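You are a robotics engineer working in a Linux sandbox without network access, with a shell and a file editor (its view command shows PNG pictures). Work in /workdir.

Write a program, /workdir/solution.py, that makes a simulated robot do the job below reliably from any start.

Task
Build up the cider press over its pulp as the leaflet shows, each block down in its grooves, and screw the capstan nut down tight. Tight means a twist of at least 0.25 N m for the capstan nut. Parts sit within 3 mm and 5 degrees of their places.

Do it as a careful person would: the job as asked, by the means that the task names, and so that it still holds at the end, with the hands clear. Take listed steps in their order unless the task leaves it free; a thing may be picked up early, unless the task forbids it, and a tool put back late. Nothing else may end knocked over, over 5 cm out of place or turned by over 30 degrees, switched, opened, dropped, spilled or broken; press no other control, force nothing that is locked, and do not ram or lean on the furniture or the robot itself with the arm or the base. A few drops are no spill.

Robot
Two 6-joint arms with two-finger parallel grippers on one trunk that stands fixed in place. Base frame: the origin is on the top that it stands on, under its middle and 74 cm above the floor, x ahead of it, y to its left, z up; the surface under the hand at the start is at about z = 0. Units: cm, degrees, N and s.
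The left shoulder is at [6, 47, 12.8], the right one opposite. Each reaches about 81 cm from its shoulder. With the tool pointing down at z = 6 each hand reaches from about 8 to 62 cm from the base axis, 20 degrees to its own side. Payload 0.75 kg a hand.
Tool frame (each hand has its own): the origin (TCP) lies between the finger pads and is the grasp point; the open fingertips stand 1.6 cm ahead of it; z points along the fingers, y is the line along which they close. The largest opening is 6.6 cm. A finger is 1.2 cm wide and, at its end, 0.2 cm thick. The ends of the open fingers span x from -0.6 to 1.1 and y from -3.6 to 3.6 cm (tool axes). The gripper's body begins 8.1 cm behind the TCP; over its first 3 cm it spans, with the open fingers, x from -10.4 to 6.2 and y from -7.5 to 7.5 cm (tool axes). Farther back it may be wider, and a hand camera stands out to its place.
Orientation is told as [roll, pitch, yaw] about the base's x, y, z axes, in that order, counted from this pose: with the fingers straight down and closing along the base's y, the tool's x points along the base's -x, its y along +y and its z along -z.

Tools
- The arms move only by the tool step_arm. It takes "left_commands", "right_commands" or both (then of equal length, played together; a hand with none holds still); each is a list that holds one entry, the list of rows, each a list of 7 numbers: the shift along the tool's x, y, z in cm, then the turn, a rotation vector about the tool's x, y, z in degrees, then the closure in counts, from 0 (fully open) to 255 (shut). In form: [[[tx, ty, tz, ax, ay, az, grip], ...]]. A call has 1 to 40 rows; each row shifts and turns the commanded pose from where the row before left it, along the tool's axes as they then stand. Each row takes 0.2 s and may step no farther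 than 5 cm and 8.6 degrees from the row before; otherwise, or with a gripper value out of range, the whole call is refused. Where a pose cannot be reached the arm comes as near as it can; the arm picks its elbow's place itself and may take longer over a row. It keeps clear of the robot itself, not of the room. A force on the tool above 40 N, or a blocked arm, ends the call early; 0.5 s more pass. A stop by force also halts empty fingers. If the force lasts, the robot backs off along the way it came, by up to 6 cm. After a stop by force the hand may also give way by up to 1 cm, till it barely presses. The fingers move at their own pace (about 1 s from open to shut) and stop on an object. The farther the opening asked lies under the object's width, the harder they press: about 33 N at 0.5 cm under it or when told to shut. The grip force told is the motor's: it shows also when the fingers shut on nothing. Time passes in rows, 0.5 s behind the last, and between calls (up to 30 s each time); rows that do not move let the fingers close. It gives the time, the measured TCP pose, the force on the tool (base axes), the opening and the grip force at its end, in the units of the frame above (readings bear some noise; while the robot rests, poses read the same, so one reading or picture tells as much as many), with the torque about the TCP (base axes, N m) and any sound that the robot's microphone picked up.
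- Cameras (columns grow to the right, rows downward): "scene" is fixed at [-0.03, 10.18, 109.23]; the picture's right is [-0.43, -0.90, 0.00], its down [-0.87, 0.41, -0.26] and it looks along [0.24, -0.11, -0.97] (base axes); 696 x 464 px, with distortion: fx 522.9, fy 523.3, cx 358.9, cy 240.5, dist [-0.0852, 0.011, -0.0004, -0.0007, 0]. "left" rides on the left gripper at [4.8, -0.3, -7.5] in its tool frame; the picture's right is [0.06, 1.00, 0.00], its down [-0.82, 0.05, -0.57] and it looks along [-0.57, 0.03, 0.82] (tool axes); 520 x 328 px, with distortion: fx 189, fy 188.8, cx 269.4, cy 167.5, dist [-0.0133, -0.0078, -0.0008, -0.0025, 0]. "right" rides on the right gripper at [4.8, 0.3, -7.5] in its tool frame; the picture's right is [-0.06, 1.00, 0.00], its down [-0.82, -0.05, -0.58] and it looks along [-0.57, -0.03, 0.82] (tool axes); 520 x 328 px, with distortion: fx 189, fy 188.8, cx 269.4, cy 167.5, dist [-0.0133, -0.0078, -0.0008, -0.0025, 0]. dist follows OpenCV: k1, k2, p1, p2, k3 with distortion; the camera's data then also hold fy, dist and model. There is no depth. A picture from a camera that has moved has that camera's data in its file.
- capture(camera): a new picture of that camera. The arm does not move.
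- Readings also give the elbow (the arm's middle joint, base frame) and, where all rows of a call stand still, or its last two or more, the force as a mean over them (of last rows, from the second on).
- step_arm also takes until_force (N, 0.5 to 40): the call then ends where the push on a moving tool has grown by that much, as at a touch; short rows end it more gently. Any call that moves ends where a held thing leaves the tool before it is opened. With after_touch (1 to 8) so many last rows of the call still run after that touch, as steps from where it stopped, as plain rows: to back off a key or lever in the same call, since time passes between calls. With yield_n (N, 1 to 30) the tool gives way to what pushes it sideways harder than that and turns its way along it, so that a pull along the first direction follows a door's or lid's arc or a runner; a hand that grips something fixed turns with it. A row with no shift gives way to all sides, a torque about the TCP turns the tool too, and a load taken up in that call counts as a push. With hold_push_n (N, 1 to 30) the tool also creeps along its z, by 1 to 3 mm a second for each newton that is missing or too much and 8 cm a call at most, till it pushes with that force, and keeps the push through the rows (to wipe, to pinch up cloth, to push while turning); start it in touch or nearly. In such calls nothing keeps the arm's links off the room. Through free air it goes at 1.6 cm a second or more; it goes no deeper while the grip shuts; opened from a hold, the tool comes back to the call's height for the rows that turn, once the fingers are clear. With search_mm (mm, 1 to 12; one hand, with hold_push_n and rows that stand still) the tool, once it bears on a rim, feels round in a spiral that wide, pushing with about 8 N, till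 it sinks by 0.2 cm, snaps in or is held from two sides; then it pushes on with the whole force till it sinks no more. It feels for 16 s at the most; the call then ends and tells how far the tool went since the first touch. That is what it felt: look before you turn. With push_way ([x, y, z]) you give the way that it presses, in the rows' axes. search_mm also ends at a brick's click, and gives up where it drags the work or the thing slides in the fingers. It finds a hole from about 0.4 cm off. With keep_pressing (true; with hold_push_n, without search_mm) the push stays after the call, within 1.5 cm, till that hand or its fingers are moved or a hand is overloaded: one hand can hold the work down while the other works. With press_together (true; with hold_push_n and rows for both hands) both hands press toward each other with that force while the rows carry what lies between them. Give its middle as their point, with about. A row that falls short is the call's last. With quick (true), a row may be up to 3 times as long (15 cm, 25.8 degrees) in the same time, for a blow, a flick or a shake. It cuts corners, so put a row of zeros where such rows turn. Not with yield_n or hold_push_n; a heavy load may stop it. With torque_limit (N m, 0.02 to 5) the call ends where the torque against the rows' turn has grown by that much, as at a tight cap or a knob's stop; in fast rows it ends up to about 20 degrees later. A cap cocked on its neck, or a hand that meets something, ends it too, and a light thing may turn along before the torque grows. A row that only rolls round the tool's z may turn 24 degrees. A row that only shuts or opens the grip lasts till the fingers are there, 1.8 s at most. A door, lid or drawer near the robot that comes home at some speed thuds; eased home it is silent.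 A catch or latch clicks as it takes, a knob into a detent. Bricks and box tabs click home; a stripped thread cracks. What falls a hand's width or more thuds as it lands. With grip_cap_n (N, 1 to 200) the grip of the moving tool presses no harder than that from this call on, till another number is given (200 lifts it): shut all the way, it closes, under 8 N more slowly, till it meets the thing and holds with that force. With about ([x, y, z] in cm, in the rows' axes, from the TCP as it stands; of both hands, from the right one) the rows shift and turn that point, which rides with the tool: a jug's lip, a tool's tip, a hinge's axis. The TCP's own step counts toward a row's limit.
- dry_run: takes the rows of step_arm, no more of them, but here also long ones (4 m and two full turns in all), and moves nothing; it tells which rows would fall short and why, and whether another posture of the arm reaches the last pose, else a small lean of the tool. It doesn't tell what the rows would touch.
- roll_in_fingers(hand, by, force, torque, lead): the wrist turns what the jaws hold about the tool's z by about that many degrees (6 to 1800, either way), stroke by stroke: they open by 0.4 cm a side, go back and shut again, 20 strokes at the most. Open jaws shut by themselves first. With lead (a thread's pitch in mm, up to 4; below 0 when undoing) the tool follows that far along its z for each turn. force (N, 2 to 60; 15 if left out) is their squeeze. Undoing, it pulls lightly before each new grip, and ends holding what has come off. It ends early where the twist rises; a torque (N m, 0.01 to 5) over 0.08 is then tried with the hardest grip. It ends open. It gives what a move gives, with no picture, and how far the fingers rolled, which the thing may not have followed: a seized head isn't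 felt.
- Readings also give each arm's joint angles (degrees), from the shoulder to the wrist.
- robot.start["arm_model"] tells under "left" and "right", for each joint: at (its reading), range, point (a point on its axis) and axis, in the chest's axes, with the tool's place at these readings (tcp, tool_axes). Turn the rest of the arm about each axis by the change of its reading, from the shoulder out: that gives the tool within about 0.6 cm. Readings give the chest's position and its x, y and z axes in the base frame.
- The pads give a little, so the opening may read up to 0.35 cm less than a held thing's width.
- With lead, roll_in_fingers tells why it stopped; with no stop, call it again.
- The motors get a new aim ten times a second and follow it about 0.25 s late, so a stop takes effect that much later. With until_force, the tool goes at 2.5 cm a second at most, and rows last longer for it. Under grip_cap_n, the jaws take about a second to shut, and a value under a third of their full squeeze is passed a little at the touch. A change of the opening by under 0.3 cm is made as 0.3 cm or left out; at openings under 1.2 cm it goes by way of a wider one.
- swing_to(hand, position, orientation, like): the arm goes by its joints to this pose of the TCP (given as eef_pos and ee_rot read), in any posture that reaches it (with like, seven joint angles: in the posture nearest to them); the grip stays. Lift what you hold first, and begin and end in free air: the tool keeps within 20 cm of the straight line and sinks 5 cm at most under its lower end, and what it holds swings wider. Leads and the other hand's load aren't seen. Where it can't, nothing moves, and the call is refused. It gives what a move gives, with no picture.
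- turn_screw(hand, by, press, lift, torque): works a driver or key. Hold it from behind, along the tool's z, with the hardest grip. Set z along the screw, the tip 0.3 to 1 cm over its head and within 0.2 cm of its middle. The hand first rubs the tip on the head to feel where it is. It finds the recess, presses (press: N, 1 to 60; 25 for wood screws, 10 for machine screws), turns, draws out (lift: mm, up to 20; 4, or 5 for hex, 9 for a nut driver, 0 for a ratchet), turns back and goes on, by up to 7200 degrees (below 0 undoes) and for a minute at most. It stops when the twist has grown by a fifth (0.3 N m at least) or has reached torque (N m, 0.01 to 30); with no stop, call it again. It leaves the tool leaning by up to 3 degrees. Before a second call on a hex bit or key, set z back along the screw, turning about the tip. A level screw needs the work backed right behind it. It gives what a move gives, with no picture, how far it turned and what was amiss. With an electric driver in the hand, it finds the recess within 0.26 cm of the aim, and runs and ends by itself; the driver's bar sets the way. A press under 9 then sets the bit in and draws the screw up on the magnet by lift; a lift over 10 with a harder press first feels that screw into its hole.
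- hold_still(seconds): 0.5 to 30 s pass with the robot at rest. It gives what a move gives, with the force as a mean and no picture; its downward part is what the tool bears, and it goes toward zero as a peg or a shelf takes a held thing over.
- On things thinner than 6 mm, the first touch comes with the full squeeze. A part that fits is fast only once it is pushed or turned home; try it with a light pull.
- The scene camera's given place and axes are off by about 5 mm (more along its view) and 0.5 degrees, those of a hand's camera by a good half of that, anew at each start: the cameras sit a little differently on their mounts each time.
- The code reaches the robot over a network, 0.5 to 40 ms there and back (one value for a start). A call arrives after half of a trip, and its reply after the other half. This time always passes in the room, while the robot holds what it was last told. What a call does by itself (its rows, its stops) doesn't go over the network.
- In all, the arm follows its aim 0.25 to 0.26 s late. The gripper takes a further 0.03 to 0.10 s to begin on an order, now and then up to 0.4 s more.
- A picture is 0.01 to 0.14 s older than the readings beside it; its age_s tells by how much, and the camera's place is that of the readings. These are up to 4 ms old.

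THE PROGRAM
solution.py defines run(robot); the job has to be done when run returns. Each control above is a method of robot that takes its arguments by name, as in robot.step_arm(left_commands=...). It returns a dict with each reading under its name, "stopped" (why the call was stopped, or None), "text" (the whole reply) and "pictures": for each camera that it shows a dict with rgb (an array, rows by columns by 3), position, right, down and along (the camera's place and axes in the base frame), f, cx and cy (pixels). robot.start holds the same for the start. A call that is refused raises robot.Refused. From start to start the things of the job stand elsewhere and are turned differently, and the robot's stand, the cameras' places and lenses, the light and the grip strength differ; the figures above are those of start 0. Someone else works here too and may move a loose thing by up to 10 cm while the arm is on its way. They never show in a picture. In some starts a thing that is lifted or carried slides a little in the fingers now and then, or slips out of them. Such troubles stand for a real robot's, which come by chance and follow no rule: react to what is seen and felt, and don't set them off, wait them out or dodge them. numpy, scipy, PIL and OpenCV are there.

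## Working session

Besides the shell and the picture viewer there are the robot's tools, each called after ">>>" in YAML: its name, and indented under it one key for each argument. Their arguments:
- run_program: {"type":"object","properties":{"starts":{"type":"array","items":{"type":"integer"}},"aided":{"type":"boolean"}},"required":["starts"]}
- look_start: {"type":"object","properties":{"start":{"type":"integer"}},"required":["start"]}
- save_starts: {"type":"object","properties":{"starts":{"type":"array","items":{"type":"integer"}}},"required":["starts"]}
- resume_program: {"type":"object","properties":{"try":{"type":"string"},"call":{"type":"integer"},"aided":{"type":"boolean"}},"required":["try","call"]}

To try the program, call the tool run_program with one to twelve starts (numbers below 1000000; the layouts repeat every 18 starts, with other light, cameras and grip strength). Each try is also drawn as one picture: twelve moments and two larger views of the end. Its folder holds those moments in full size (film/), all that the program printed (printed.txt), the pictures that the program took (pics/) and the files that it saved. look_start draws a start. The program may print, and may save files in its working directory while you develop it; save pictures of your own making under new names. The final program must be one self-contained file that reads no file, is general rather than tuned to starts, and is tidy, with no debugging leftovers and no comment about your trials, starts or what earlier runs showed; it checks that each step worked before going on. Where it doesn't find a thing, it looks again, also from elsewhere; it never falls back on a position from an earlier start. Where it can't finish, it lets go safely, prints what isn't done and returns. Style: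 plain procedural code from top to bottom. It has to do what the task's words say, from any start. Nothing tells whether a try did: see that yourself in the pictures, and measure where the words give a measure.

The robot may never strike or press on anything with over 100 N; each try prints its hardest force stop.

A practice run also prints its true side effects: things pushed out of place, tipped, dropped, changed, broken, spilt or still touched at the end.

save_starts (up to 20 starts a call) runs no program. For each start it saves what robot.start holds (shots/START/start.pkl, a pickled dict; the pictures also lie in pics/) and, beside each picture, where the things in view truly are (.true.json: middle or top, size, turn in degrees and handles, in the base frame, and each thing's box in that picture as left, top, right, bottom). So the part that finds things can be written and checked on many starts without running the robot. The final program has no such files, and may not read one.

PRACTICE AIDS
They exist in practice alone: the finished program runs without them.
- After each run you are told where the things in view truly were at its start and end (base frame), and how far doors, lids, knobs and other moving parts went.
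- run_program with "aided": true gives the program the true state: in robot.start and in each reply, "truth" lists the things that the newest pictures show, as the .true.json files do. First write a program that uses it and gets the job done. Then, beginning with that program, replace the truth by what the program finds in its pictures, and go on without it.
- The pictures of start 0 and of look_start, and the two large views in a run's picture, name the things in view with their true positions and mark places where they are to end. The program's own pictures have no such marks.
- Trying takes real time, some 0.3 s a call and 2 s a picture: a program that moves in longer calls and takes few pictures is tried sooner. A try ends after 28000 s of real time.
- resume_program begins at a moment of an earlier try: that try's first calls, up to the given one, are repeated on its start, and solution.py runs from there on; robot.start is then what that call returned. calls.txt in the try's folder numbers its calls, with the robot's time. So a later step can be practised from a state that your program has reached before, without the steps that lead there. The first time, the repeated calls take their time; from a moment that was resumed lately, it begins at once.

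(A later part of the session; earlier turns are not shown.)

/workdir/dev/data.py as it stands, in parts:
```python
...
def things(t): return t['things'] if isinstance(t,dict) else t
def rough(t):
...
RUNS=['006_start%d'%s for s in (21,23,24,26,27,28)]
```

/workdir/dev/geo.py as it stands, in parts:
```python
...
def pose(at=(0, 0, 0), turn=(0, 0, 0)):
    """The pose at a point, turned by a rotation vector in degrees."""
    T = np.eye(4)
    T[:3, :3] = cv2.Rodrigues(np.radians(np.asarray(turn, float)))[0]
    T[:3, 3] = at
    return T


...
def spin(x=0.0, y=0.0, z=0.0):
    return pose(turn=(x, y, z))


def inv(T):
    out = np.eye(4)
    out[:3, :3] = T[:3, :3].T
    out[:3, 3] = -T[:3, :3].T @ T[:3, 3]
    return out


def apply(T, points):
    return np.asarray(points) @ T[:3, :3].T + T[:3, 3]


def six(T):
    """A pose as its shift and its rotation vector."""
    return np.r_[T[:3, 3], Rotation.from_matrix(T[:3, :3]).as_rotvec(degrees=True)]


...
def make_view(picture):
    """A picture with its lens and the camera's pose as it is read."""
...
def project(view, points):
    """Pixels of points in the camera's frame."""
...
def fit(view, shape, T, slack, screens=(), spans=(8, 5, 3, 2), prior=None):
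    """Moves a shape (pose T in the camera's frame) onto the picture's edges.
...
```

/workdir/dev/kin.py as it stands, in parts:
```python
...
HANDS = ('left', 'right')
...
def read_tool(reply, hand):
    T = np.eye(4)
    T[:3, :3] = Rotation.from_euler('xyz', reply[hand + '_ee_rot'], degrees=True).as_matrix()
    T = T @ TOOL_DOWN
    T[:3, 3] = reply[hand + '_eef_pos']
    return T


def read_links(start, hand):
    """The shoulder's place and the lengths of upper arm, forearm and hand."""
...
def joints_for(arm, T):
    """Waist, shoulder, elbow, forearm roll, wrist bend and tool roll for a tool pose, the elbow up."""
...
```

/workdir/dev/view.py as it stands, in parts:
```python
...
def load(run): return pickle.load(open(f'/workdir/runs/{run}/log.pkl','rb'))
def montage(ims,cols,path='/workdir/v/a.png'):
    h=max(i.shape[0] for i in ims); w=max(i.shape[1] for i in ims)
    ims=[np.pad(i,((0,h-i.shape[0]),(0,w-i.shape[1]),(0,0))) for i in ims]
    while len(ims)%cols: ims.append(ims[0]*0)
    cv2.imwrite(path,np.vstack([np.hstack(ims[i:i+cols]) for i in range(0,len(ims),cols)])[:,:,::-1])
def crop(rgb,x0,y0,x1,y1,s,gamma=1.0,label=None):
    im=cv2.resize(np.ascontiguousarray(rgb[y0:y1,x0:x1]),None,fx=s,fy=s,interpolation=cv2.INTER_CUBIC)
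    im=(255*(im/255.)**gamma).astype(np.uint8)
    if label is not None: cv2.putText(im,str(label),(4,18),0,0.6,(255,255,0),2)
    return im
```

```bash
cd /workdir/dev; cat view.py data.py dims.py t9.py x1.py mini.py; ls ../shots/0 ../shots/0/pics; cat ../shots/0/pics/000_scene.true.json | head -c 3500
```

```text
import pickle,cv2,numpy as np,sys
def load(run): return pickle.load(open(f'/workdir/runs/{run}/log.pkl','rb'))
def montage(ims,cols,path='/workdir/v/a.png'):
    h=max(i.shape[0] for i in ims); w=max(i.shape[1] for i in ims)
    ims=[np.pad(i,((0,h-i.shape[0]),(0,w-i.shape[1]),(0,0))) for i in ims]
    while len(ims)%cols: ims.append(ims[0]*0)
    cv2.imwrite(path,np.vstack([np.hstack(ims[i:i+cols]) for i in range(0,len(ims),cols)])[:,:,::-1])
def crop(rgb,x0,y0,x1,y1,s,gamma=1.0,label=None):
    im=cv2.resize(np.ascontiguousarray(rgb[y0:y1,x0:x1]),None,fx=s,fy=s,interpolation=cv2.INTER_CUBIC)
    im=(255*(im/255.)**gamma).astype(np.uint8)
    if label is not None: cv2.putText(im,str(label),(4,18),0,0.6,(255,255,0),2)
    return im
import os; os.environ['OPENBLAS_NUM_THREADS']='1'
import sys; sys.path.insert(0,'/workdir/dev')
from dims import overlay; from view import *; from kin import *; from parts import *
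import json,glob,time
np.set_printoptions(linewidth=200,suppress=True,precision=2)
KIND={'brass collar':'collar','capstan nut':'nut','basket press':'press','cider press board':'board'}
def things(t): return t['things'] if isinstance(t,dict) else t
def rough(t):
    k=KIND.get(t['name'],t['name']); c=t['centre']; Y=pose(c,[0,0,t['yaw']])
    if k=='half plate': return k,[Y@spin(z=90)@shift(-3.65,0,-1.75)]
    if k=='press': return k,[pose([c[0]+1.2,c[1],14.8])]
    if k=='board': return k,[pose([c[0],c[1],1.1])]
    if k not in SHAPES: return k,[]
    hz=SHAPES[k]['corners'][:,2].max()/2
    if t['tilt']>60: return k,[Y@spin(x=s)@shift(z=-hz) for s in (90,-90)]
    return k,[Y@shift(z=-hz)]
RUNS=['006_start%d'%s for s in (21,23,24,26,27,28)]
from geo import *
def long_(d):
    L,W,H=5.2,1.0,2.6; f=H-d['dep']
    return make_shape([box(-L,L,-W,W,0,f),box(-L,-d['b'],-W,W,f,H),box(-d['a'],d['a'],-W,W,f,H),box(d['b'],L,-W,W,f,H)])
def dark_(d):
    L,W,H=4.8,1.0,2.6; f=H-d['dep']
    return make_shape([box(-L,L,-W,W,0,f),box(-L,-d['a'],-W,W,f,H),box(d['a'],L,-W,W,f,H)])
def bar_(d): return make_shape([box(-4.6,4.6,-1.4,1.4,0,d['h'])],bore=(d['r'],[d['h']]))
def collar_(d): return make_shape([disc(1.6,0,d['h'],step=10)],bore=(d['r'],[d['h']]))
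def nut_(d):
    return make_shape([disc(d['R'],0,d['h']),box(-2.9,2.9,-d['w'],d['w'],d['z0'],d['z1']),box(-d['w'],d['w'],-2.9,2.9,d['z0'],d['z1'])],bore=(d['r'],[d['h']]),spacing=0.15)
def strip(R,x0,y0,y1):
    y1=min(y1,np.sqrt(R*R-x0*x0)); y0=max(y0,-np.sqrt(R*R-x0*x0))
    return np.vstack([arc(R,np.degrees(np.arcsin(y0/R)),np.degrees(np.arcsin(y1/R)),4),[[x0,y0],[x0,y1]]])
def plate_(d):
    R=7.05;t=d['t'];u=t+d['dep']
    return make_shape([prism(strip(R,d['x0'],-9,9),0,t),prism(strip(R,d['x0'],-9,-d['b']),t,u),prism(strip(R,d['x0'],d['b'],9),t,u),prism(strip(R,d['x1'],-d['a'],d['a']),t,u),disc(d['kr'],u,3.5,x=d['kx'])],bore=(d['r'],[t]),spacing=0.25)
def press_(d):
    # origin: axis at stave top
    S=[apply(spin(z=15*k+d['ph']),box(d['ri'],d['ro'],-d['w'],d['w'],-8,0)) for k in range(24)]
    S+=[np.vstack([disc(d['rs'],d['pulp'],d['top']-0.3),disc(d['rs']-0.2,d['top']-0.3,d['top'])])]
    S+=[box(-d['ft'],d['ft'],d['fi'],d['ri'],d['pulp'],d['fz']),box(-d['ft'],d['ft'],-d['ri'],-d['fi'],d['pulp'],d['fz'])]
    S+=[disc(d['hr'],d['h0'],d['h1'],step=6),disc(d['ri']+0.05,-8,d['pulp'],step=7.5),disc(9.8,d['tray']-1,d['tray'],step=6)]
    return make_shape(S,spacing=0.3)
def overlay(view,shape,T,screens=(),s=3,box_=None,gamma=0.8,col=(0,255,0),im=None):
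    pts,px,n=seen_edges(view,shape,T,screens)
    if box_ is None:
        lo=np.maximum(px.min(0)-12,0).astype(int) if len(px) else np.array([0,0]); hi=(px.max(0)+12).astype(int) if len(px) else np.array([520,328]); box_=(*lo,*hi)
    x0,y0,x1,y1=box_
    if im is None:
        im=cv2.resize(view['rgb'][y0:y1,x0:x1],None,fx=s,fy=s,interpolation=cv2.INTER_CUBIC).clip(0,255)
        im=(255*(im/255)**gamma).astype(np.uint8)
    for p in px: cv2.circle(im,tuple(((p-(x0,y0)+0.5)*s*16-8).astype(int)),14,col,-1,cv2.LINE_AA,4)
    return im
from data import *
def surface(shape,n=300):
    rng=np.random.default_rng(0); lo,hi=shape['corners'].min(0),shape['corners'].max(0)
    p=rng.uniform(lo,hi,(20000,3)); d=depth_in(shape,p); return p[(d<0)&(d>-0.35)&(depth_in(shape,p+[0,0,.36])>0)&(depth_in(shape,p*[1.1,1.2,1])<0)][:n]
def feat(c): c=np.log(np.asarray(c)+6); return np.stack([c.mean(-1),c[...,0]-c[...,2],c[...,1]-(c[...,0]+c[...,2])/2],-1)
rows={}; labels=[]
rng=np.random.default_rng(0)
for run in RUNS:
    L=load(run); T=things(L[0]['truth']); B=[rough(t)[1][0] for t in T if t['name']=='cider press board'][0]
    for i,l in enumerate(L):
        if l['tag'] in('start','finger','other','press'): continue
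        v=make_view(l['pic']); C=inv(v['read'])
        g=apply(B,np.array([[x,y,0] for x in np.arange(-13,14,1.) for y in np.arange(-38,39,1.) if np.hypot(x,y)>12])); P=apply(C,g); px=project(v,P); ok=in_picture(v,px)&(P[:,2]>3)
        if l['hand']!='scene': ok&=px[:,1]<125
        f=feat(read_at(v['rgb'],px[ok][None])[0]); f=f[f[:,0]>3.8]
        if len(f)<10: print('no board',run,i); continue
        ref=np.median(f[f[:,1]<np.percentile(f[:,1],60)],0); rows.setdefault('ref',[]).append(ref)
        g=apply(B,np.array([[x,y,-1.1] for x in np.arange(-24,19,1.) for y in np.arange(-38,39,1.) if abs(x)>16.5])); P=apply(C,g); px=project(v,P); ok=in_picture(v,px)&(P[:,2]>3)
        if l['hand']!='scene': ok&=px[:,1]<125
        if ok.sum()>40: rows.setdefault('table',[]).append(np.median(feat(read_at(v['rgb'],px[ok][None])[0]),0)-ref)
        for t in ([l['thing']] if l['hand']!='scene' else things(l['truth'])):
            k,Ws=rough(t)
            if k in('press','board') or not Ws: continue
            best=max((fit(v,SHAPES[k],C@pose(rng.normal(0,.6,3))@W@spin(*rng.normal(0,4,3)),[1,1,1,12,12,5],prior=C@W,spans=(8,5,3,2,2) if l['hand']!='scene' else (4,3,2)) for W in Ws for n in range(12)),key=lambda r:r[1])
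            labels.append((run,i,k,best[0],best[1]))
            px=project(v,apply(best[0],surface(SHAPES[k]))); px=px[in_picture(v,px)]
            rows.setdefault(k+('S' if l['hand']=='scene' else 'H'),[]).append(np.r_[np.median(feat(read_at(v['rgb'],px[None])[0]),0)-ref,best[1]])
for k in sorted(rows): r=np.array(rows[k]); print(k.ljust(12),len(r),'p5',np.percentile(r,5,0),'med',np.median(r,0),'p95',np.percentile(r,95,0))
import pickle
def run(robot):
    S={'r':robot.start}; log=[]; h='right'; arm=read_links(robot.start,h); C={k:read_tool(robot.start,k) for k in HANDS}
    def go(h,T,pace=3):
        S['r']=robot.step_arm(**{h+'_commands':[rows_between([C[h]]+straight(C[h],T,pace),0)]}); C[h]=T
        log.append(dict(hand=h,cmd=T,state={k:v for k,v in S['r'].items() if k!='pictures'}))
    def snap(): log[-1]['pic']=robot.capture(camera=h)['pictures'][h]
    go('left',pose([28,45,28])@TOOL_DOWN)
    base=pose([33,-6,22],[0,0,60])@spin(y=-22)@TOOL_DOWN
    go(h,shift(-4,-7,5)@base); go(h,base); snap()
    q=joints_for(arm,base)
    for j,st in ((0,.1),(1,.15),(2,.2),(3,.4),(4,.4),(5,.4)):
        for k,s in enumerate([1]*6+[-1]*9+[1]*3):
            q[j]+=s*st; go(h,tool_at(arm,q))
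            if k in (5,14): snap()
    rng=np.random.default_rng(0)
    for k in range(14):
        go(h,pose(rng.normal(0,.35,3))@base@spin(*rng.normal(0,1,3))); snap()
    pickle.dump(dict(log=log,arm=arm),open('log.pkl','wb'))
import numpy as np, pickle, time
from scipy.spatial.transform import Rotation as Rot
R0=np.diag([-1.,1,-1])
def pose(p,rpy):
    T=np.eye(4); T[:3,:3]=Rot.from_euler('xyz',rpy,degrees=True).as_matrix()@R0; T[:3,3]=p; return T
def read(r,h): return pose(r[h+'_eef_pos'],r[h+'_ee_rot'])
def rows_to(A,B,grip,step=3.0,ang=7.0,n=None):
    d=B[:3,3]-A[:3,3]; w=Rot.from_matrix(A[:3,:3].T@B[:3,:3]).as_rotvec()
    n=n or int(max(1,np.ceil(np.linalg.norm(d)/step),np.ceil(np.degrees(np.linalg.norm(w))/ang)))
    R=A[:3,:3]; out=[]
    for i in range(n):
        out.append([*map(float,R.T@d/n),*map(float,np.degrees(w/n)),grip]); R=R@Rot.from_rotvec(w/n).as_matrix()
    return out
CAM={'left':np.array([4.8,-.3,-7.5]),'right':np.array([4.8,.3,-7.5])}
def look_pose(h,target,dist,yaw,pitch,roll=0):
    T=pose([0,0,0],[roll,pitch,yaw]); R=T[:3,:3]
    d=np.array([-0.33,0,0.94]); d/=np.linalg.norm(d)
    T[:3,3]=np.array(target)-R@(CAM[h]+d*dist); return T
SH={'left':np.array([6,47,12.8]),'right':np.array([6,-47,12.8])}
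def reach(h,T): return np.linalg.norm(T[:3,3]-20*T[:3,2]-SH[h])
def natural(h,p): return np.degrees(np.arctan2(p[1]-SH[h][1],p[0]-SH[h][0]))
def lean_to_reach(h,T,lim=59.8):
    T=T.copy()
    d=T[:3,3]-SH[h]; ax=np.cross([0,0,1],d); ax=-ax/np.linalg.norm(ax)
    while reach(h,T)>lim:
        T[:3,:3]=Rot.from_rotvec(ax*np.radians(1)).as_matrix()@T[:3,:3]
    return T
../shots/0:
pics
start.pkl

../shots/0/pics:
000_left.json
000_left.png
000_left.true.json
000_right.json
000_right.png
000_right.true.json
000_scene.json
000_scene.png
000_scene.true.json
{"time_s": 0.0, "things": [{"name": "half plate", "centre": [23.6, 19.9, 2.9], "size": [14.1, 6.8, 3.5], "yaw": -9.0, "tilt": 0, "foot_top_z": [1.1, 4.6], "box": [250, 260, 292, 328]}, {"name": "half plate", "centre": [40.9, 21.9, 2.9], "size": [14.1, 6.8, 3.5], "yaw": 91.0, "tilt": 0, "foot_top_z": [1.1, 4.6], "box": [192, 208, 240, 247]}, {"name": "long block", "centre": [22.0, -29.1, 2.4], "size": [10.4, 2.0, 2.6], "yaw": -52.0, "tilt": 0, "foot_top_z": [1.1, 3.7], "box": [465, 184, 494, 232]}, {"name": "long block", "centre": [48.1, -30.9, 2.4], "size": [10.4, 2.0, 2.6], "yaw": 178.0, "tilt": 0, "foot_top_z": [1.1, 3.7], "box": [418, 84, 446, 125]}, {"name": "dark block", "centre": [15.9, -15.8, 1.3], "size": [9.6, 2.0, 2.6], "yaw": -87.0, "tilt": 0, "foot_top_z": [0.0, 2.6], "box": [416, 243, 460, 274]}, {"name": "dark block", "centre": [47.3, -15.8, 2.4], "size": [9.6, 2.0, 2.6], "yaw": -57.0, "tilt": 0, "foot_top_z": [1.1, 3.7], "box": [359, 114, 389, 156]}, {"name": "thrust bar", "centre": [31.0, 35.0, 2.7], "size": [9.2, 2.8, 1.2], "yaw": 0.0, "tilt": 0, "foot_top_z": [2.1, 3.3], "box": [173, 272, 192, 300]}, {"name": "brass collar", "centre": [38.0, -30.5, 2.4], "size": [3.4, 3.2, 0.6], "yaw": -90.0, "tilt": 0,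 "foot_top_z": [2.1, 2.7], "box": [443, 137, 459, 152]}, {"name": "capstan nut", "centre": [27.2, -38.9, 2.3], "size": [5.8, 5.8, 2.4], "yaw": 70.0, "tilt": 0, "foot_top_z": [1.1, 3.5], "box": [493, 155, 521, 183]}, {"name": "basket press", "centre": [32.8, 0.5, 11.9], "size": [19.6, 22.0, 21.6], "yaw": -90.0, "tilt": 0, "foot_top_z": [1.1, 22.7], "box": [289, 157, 379, 264]}, {"name": "cider press board", "centre": [34.0, 0.5, 1.3], "size": [80.0, 30.0, 2.5], "yaw": -90.0, "tilt": 0, "foot_top_z": [0.0, 2.5], "box": [139, 109, 524, 344]}, {"name": "cider press leaflet", "centre": [62.9, 3.4, 13.3], "size": [42.0, 19.3, 26.5], "yaw": -88.0, "tilt": 0, "foot_top_z": [0.0, 26.5], "box": [131, -12, 370, 190]}]}
```

View /workdir/start0/pics/000_scene.png

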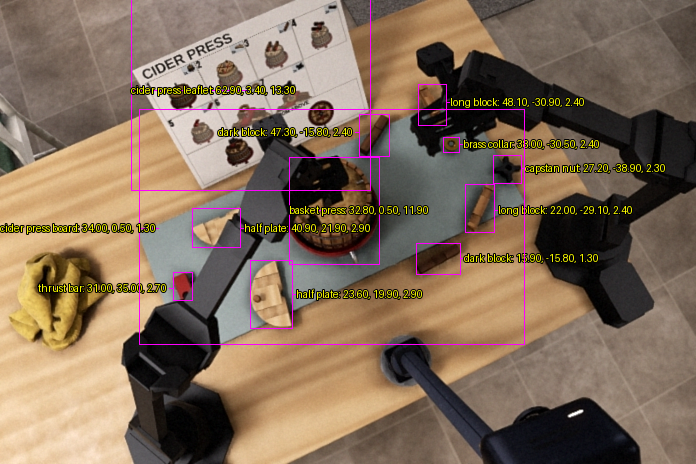

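```bash
cd /workdir/dev; sed -i "s/    k=KIND.get(t\['name'\],t\['name'\]); c=t\['centre'\]; Y=/    k=KIND.get(t['name'],t['name']); c=t['centre']\n    if 'yaw' not in t: return k,[]\n    Y=/" data.py; export OPENBLAS_NUM_THREADS=1; time python3 t9.py; cat >> t9.py <<'E'
pickle.dump(labels,open('labels.pkl','wb'))
E
cat > t10.py <<'E'
from data import *
rng=np.random.default_rng(0)
for run in RUNS:
    L=load(run); print(run)
    for i,l in enumerate(L):
        if l['tag'] in('start','finger','other') or l['hand']=='scene' or not l.get('thing'): continue
        t=l['thing']; k,Ws=rough(t)
        if k in('collar','nut','board') or not Ws or t['tilt']>2: continue
        v=make_view(l['pic']); C=inv(v['read']); W=Ws[0]
        best=max((fit(v,SHAPES[k],C@pose(rng.normal(0,.6,3))@W@spin(*rng.normal(0,3,3)),[1,1,1,12,12,5],prior=C@W,spans=(8,5,3,2,2)) for n in range(8)),key=lambda r:r[1])
        R=read_tool(l['state'],l['hand']); true=W@inv(best[0])@inv(inv(R)@v['read'])
        print('  ',l['hand'][0],k.ljust(11),'%.2f'%best[1],'dp',true[:3,3]-R[:3,3],'rot tool',six(inv(R)@true)[3:].round(1),'rot world',six(true@inv(R))[3:].round(1),'q',np.round(l['state'][l['hand']+'_joint angles']).astype(int))
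E
python3 t10.py
```

```text
no board 006_start26 3
006_start21
   l half plate  0.76 dp [ 0.82 -0.36 -0.88] rot tool [-1.1 -2.5  3.4] rot world [ 1.1 -2.5 -3.4] q [ 64  -8   0 124  -3  63  62]
   l half plate  0.67 dp [ 0.71 -0.56 -0.69] rot tool [-1.9 -3.   2.1] rot world [ 3.  -2.4 -1.5] q [ 49   7   0  93 -15  73  65]
   l thrust bar  0.75 dp [ 0.58 -0.04 -0.59] rot tool [-1.5 -2.2  3. ] rot world [ 1.7 -2.2 -2.9] q [ 27 -12   0 128  -1  61  27]
   r long block  0.74 dp [-0.12  0.1   0.16] rot tool [ 1.9 -0.4  0.7] rot world [ 0.4 -1.7 -1. ] q [ 22  13   0  95  10  69 -71]
   r dark block  0.76 dp [-0.21  0.1   0.28] rot tool [-1.3  0.1  0.8] rot world [ 1.5  0.1 -0.3] q [ 66 -12   0 125 -19  60  75]
   r dark block  0.72 dp [-0.19  0.13  0.26] rot tool [ 1.6 -0.8  1. ] rot world [ 1.2 -1.2 -1.2] q [ 40  44   0  32   5  98 -63]
006_start23
   l half plate  0.69 dp [ 0.08  0.27 -0.5 ] rot tool [2.  1.1 1.2] rot world [ 1.7  1.2 -1.4] q [ 51 -11   0 121   8  67 -66]
   l half plate  0.75 dp [ 0.08  0.04 -0.67] rot tool [1.4 1.5 1.7] rot world [ 1.2  1.3 -1.9] q [ 31   7   0 107  11  58 -51]
   l thrust bar  0.63 dp [-0.22  0.62 -0.47] rot tool [-1.2 -2.4  1.3] rot world [ 1.5 -2.4 -0.9] q [ 35 -22   0 139 -13  49  43]
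   r long block  0.42 dp [-0.41 -1.31 -0.51] rot tool [-1.5 -7.2  3.4] rot world [ 7.3  1.8 -3. ] q [ 36 -40   0 149  10  63 -56]
   r long block  0.75 dp [ 0.    0.37 -0.21] rot tool [-3.5  1.7  3.5] rot world [ 4.2 -1.2 -2.9] q [ 23  -7   0 121  -9  62  66]
   r dark block  0.43 dp [-1.31 -0.68 -0.26] rot tool [-1.9 -1.3  2.2] rot world [ 1.3 -2.  -2.1] q [35 22  0 71 -1 87 59]
006_start24
   l half plate  0.64 dp [-0.57 -0.18  0.05] rot tool [ 1.   0.8 -1.2] rot world [-0.6  1.3  0.9] q [ 36   6   0 103  -1  57   6]
   l thrust bar  0.77 dp [-0.24 -0.25  0.26] rot tool [ 1.1  0.9 -0.8] rot world [-1.2  0.9  0.5] q [ 34 -24   0 134  -8  58  38]
   r long block  0.81 dp [-0.35 -0.54  0.15] rot tool [-1.   3.3  2.1] rot world [ 0.8  3.5 -1.8] q [ 71  -5   0 107 -11  72  64]
   r dark block  0.76 dp [0.   0.34 0.42] rot tool [-1.4 -2.9  1.2] rot world [ 2.9  1.4 -0.9] q [  9 -30   0 139  12  68 -82]
   r dark block  0.75 dp [-0.34 -0.02  0.1 ] rot tool [-0.5  2.5  0.6] rot world [ 1.9  1.8 -0.5] q [41 24  0 67 -5 87 74]
006_start26
   l half plate  0.70 dp [-0.64  0.72 -0.25] rot tool [-0.5  1.2 -1.7] rot world [0.6 1.1 1.7] q [ 35   3   0 108  -2  50   8]
   l thrust bar  0.85 dp [-0.31  0.51  0.18] rot tool [-0.1  0.5 -1.8] rot world [-0.5  0.6  1.8] q [ 37 -26   0 136 -11  56  42]
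   r long block  0.81 dp [-0.04  0.1   0.74] rot tool [-0.9 -0.8 -4.1] rot world [-0.  -1.   4.2] q [ 52  -6   0 122  -6  63  86]
   r long block  0.78 dp [-0.26 -0.19  0.65] rot tool [ 1.2  0.1 -4.1] rot world [-0.8 -1.8  3.7] q [ 18  11   0  87  10  74 -54]
   r dark block  0.76 dp [-0.4   0.13  0.64] rot tool [ 0.4 -1.  -4.1] rot world [-0.1 -1.3  4. ] q [38 27  0 62  0 86  7]
006_start27
   l half plate  0.69 dp [0.21 0.07 0.46] rot tool [-0.8  0.2  2.8] rot world [ 1.  -0.1 -2.7] q [ 58  -6   0 116  -1  68  38]
   l half plate  0.74 dp [0.45 0.22 0.37] rot tool [-0.  -0.5  2.7] rot world [-0.4 -0.9 -2.5] q [ 29   8   0 104  15  58 -59]
   l thrust bar  0.88 dp [0.   0.39 0.78] rot tool [ 0.5 -1.   2.4] rot world [-0.5 -1.  -2.4] q [ 26 -12   0 123   0  68  26]
   r long block  0.79 dp [0.33 0.77 0.14] rot tool [-0.  -2.4 -0.7] rot world [-1.6 -1.8  0.6] q [ 50   9   0 106 -17  65  95]
006_start28
   l half plate  0.62 dp [ 0.11 -0.17  0.05] rot tool [-1.4 -1.5  0.7] rot world [-1.5 -1.6 -0.4] q [ 35  18   0  86  10  69 -56]
   l thrust bar  0.72 dp [-0.51 -0.08  0.4 ] rot tool [ 0.9 -3.4  0.2] rot world [-0.9 -3.4 -0.3] q [ 36  -8   0 123  -3  61  38]
   r long block  0.79 dp [0.18 0.02 0.08] rot tool [ 0.1 -0.3  2.7] rot world [ 0.6  0.  -2.6] q [ 70 -18   0 134 -10  54  40]
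   r long block  0.78 dp [ 0.09 -0.1   0.05] rot tool [-0.3 -0.4  2.3] rot world [ 0.6 -0.5 -2.2] q [ 31   9   0 102  -6  63  48]
   r dark block  0.80 dp [ 0.16  0.02 -0.06] rot tool [0.3 0.1 2.6] rot world [-0.1 -0.2 -2.6] q [ 35 -19   0 133   1  66 -50]
   r dark block  0.78 dp [ 0.06 -0.12  0.16] rot tool [-0.5 -0.7  2.1] rot world [ 0.3 -1.  -2. ] q [44 13  0 84 -6 81 72]Traceback (most recent call last):
  File "/workdir/dev/t9.py", line 15, in <module>
    f=feat(read_at(v['rgb'],px[ok][None])[0]); f=f[f[:,0]>3.8]
           ~~~~~~~^^^^^^^^^^^^^^^^^^^^^^^
  File "/workdir/dev/geo.py", line 172, in read_at
    flat = pixels.reshape(-1, pixels.shape[-2], 2).astype(np.float32)
           ~~~~~~~~~~~~~~^^^^^^^^^^^^^^^^^^^^^^^^^
ValueError: cannot reshape array of size 0 into shape (0,2)

real	0m19.856s
user	0m18.105s
sys	0m1.620s
```

```bash
cd /workdir/dev; df -h /workdir | tail -1; ls ../runs/007_start19 ../runs/007_start19/pics | head -20; cat > t11.py <<'E'
from data import *
s=pickle.load(open('/workdir/shots/0/start.pkl','rb'))
print(s['arm_model']['right']['range'],s['arm_model']['right']['at'])
for h in HANDS:
    a=read_links(s,h); print(a,joints_for(a,read_tool(s,h)),s[h+'_joint angles'],s[h+'_eef_pos'],s[h+'_ee_rot'])
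for n in range(18):
    T=things(json.load(open(f'/workdir/shots/{n}/pics/000_scene.true.json')))
    print(n,[(t['name'][-7:],t['centre'],t.get('yaw')) for t in T if t['name'] in('cider press leaflet','cider press board','basket press') or not rough(t)[1]])
E
python3 t11.py
```

```text
/dev/vda        252G  1.7G   80G   3% /
../runs/007_start19:
calls.txt
film
film.png
log.pkl
pics
printed.txt
solution.py

../runs/007_start19/pics:
000_left.json
000_left.png
000_right.json
000_right.png
000_scene.json
000_scene.png
005_right.json
005_right.png
013_right.json
013_right.png
[[-175.0, 175.0], [-104.0, 70.0], [0.0, 0.0], [2.0, 178.0], [-175.0, 175.0], [-105.0, 126.0], [-175.0, 175.0]] [49.35, 0.31, 0.0, 77.17, -0.03, 103.37, 49.14]
{'shoulder': array([ 6.02, 46.99, 12.8 ]), 'upper': np.float64(30.58757917848354), 'fore': np.float64(29.99605474058214), 'hand': np.float64(19.972453529799488)} [-61.27  37.69  28.4    0.04 114.8  -60.85] [61.2, 26.5, 0.0, 39.6, 0.0, 114.8, 60.9] [28.05, 6.82, 29.19] [0.8, 0.4, -0.4]
{'shoulder': array([  5.98, -47.01,  12.8 ]), 'upper': np.float64(30.588406300426964), 'fore': np.float64(30.000413330485962), 'hand': np.float64(19.9721355893655)} [ 49.36  11.56  65.94  -0.08 103.36  49.23] [49.3, 0.3, 0.0, 77.2, 0.0, 103.4, 49.1] [28.88, -20.38, 29.29] [-0.7, 0.5, 0.1]
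0 [('t press', [32.8, 0.5, 11.9], -90.0), ('s board', [34.0, 0.5, 1.3], -90.0), ('leaflet', [62.9, 3.4, 13.3], -88.0)]
1 [('t press', [32.8, 0.5, 11.9], -90.0), ('s board', [34.0, 0.5, 1.3], -90.0), ('leaflet', [62.9, 10.4, 13.3], -91.0)]
2 [('t press', [32.8, 0.5, 11.9], -90.0), ('s board', [34.0, 0.5, 1.3], -90.0), ('leaflet', [63.0, 10.9, 13.3], -92.0)]
3 [('t press', [32.8, 0.5, 11.9], -90.0), ('s board', [34.0, 0.5, 1.3], -90.0), ('leaflet', [62.2, 11.5, 13.3], -90.0)]
4 [('t press', [32.8, 0.5, 11.9], -90.0), ('s board', [34.0, 0.5, 1.3], -90.0), ('leaflet', [63.2, -2.0, 13.3], -97.0)]
5 [('t press', [32.8, 0.5, 11.9], -90.0), ('t-shirt', [42.8, 60.9, 3.3], None), ('s board', [34.0, 0.5, 1.3], -90.0)]
6 [('t press', [32.8, 0.5, 11.9], -90.0), ('s board', [34.0, 0.5, 1.3], -90.0), ('leaflet', [63.4, 4.3, 13.3], -92.0)]
7 [('t press', [32.8, 0.5, 11.9], -90.0), ('s board', [34.0, 0.5, 1.3], -90.0), ('leaflet', [65.4, 0.8, 13.3], -89.0)]
8 [('t press', [32.8, 0.5, 11.9], -90.0), ('t-shirt', [42.8, 60.9, 3.3], None), ('s board', [34.0, 0.5, 1.3], -90.0)]
9 [('t press', [32.8, 0.5, 11.9], -90.0), ('s board', [34.0, 0.5, 1.3], -90.0), ('leaflet', [63.4, 1.5, 13.3], -91.0)]
10 [('t press', [32.8, -4.5, 11.9], -90.0), ('s board', [34.0, -4.5, 1.3], -90.0), ('leaflet', [62.2, -10.8, 13.3], -92.0)]
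11 [('t press', [32.8, 0.5, 11.9], -90.0), ('s board', [34.0, 0.5, 1.3], -90.0), ('leaflet', [65.4, 7.5, 13.3], -89.0)]
12 [('t press', [32.8, 0.5, 11.9], -90.0), ('s board', [34.0, 0.5, 1.3], -90.0), ('leaflet', [61.9, 3.6, 13.3], -93.0)]
13 [('t press', [32.8, 0.5, 11.9], -90.0), ('s board', [34.0, 0.5, 1.3], -90.0), ('leaflet', [64.2, -2.5, 13.3], -88.0)]
14 [('t press', [32.8, 0.5, 11.9], -90.0), ('s board', [34.0, 0.5, 1.3], -90.0), ('leaflet', [64.4, -5.5, 13.3], -93.0)]
15 [('t press', [32.8, 0.5, 11.9], -90.0), ('s board', [34.0, 0.5, 1.3], -90.0), ('leaflet', [63.2, 0.2, 13.3], -91.0)]
16 [('t press', [27.8, 0.5, 11.9], -90.0), ('s board', [29.0, 0.5, 1.3], -90.0), ('leaflet', [58.9, -2.4, 13.3], -91.0)]
17 [('t press', [32.8, 0.5, 11.9], -90.0), ('s board', [34.0, 0.5, 1.3], -90.0), ('leaflet', [63.2, -1.2, 13.3], -90.0)]
```

```bash
cd /workdir/dev; cat > t12.py <<'E'
from data import *
L=load('004_start0'); ims=[]
print([(i,l.get('tag'),l.get('name')) for i,l in enumerate(L)][:60], L[5].keys())
for run in ['006_start21','006_start27','006_start26']:
  for l in load(run):
    t=l.get('thing')
    if t and t['name'] in('thrust bar','brass collar'):
        v=make_view(l['pic']); p=project(v,apply(inv(v['read']),np.array(t['centre']))).astype(int)
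        ims.append(crop(l['pic']['rgb'],max(p[0]-65,0),max(p[1]-55,0),p[0]+65,max(p[1]-55,0)+110,3,0.8))
montage(ims[:6],3)
E
python3 t12.py
```

```text
[(0, 'scene', None), (1, 'plate', None), (2, 'plate', None), (3, 'plate', None), (4, 'plate', None), (5, 'plate', None), (6, 'plate', None), (7, 'bar', None), (8, 'bar', None), (9, 'bar', None), (10, 'bar', None), (11, 'bar', None), (12, 'press', None), (13, 'press', None), (14, 'press', None), (15, 'press', None), (16, 'press', None), (17, 'long', None), (18, 'long', None), (19, 'long', None), (20, 'long', None), (21, 'long', None), (22, 'dark', None), (23, 'dark', None), (24, 'dark', None), (25, 'dark', None), (26, 'dark', None), (27, 'nut', None), (28, 'nut', None), (29, 'nut', None), (30, 'nut', None), (31, 'collar', None), (32, 'collar', None), (33, 'collar', None), (34, 'press', None), (35, 'press', None), (36, 'press', None), (37, 'press', None), (38, 'press', None)] dict_keys(['tag', 'hand', 'pic', 'state', 'truth'])
```

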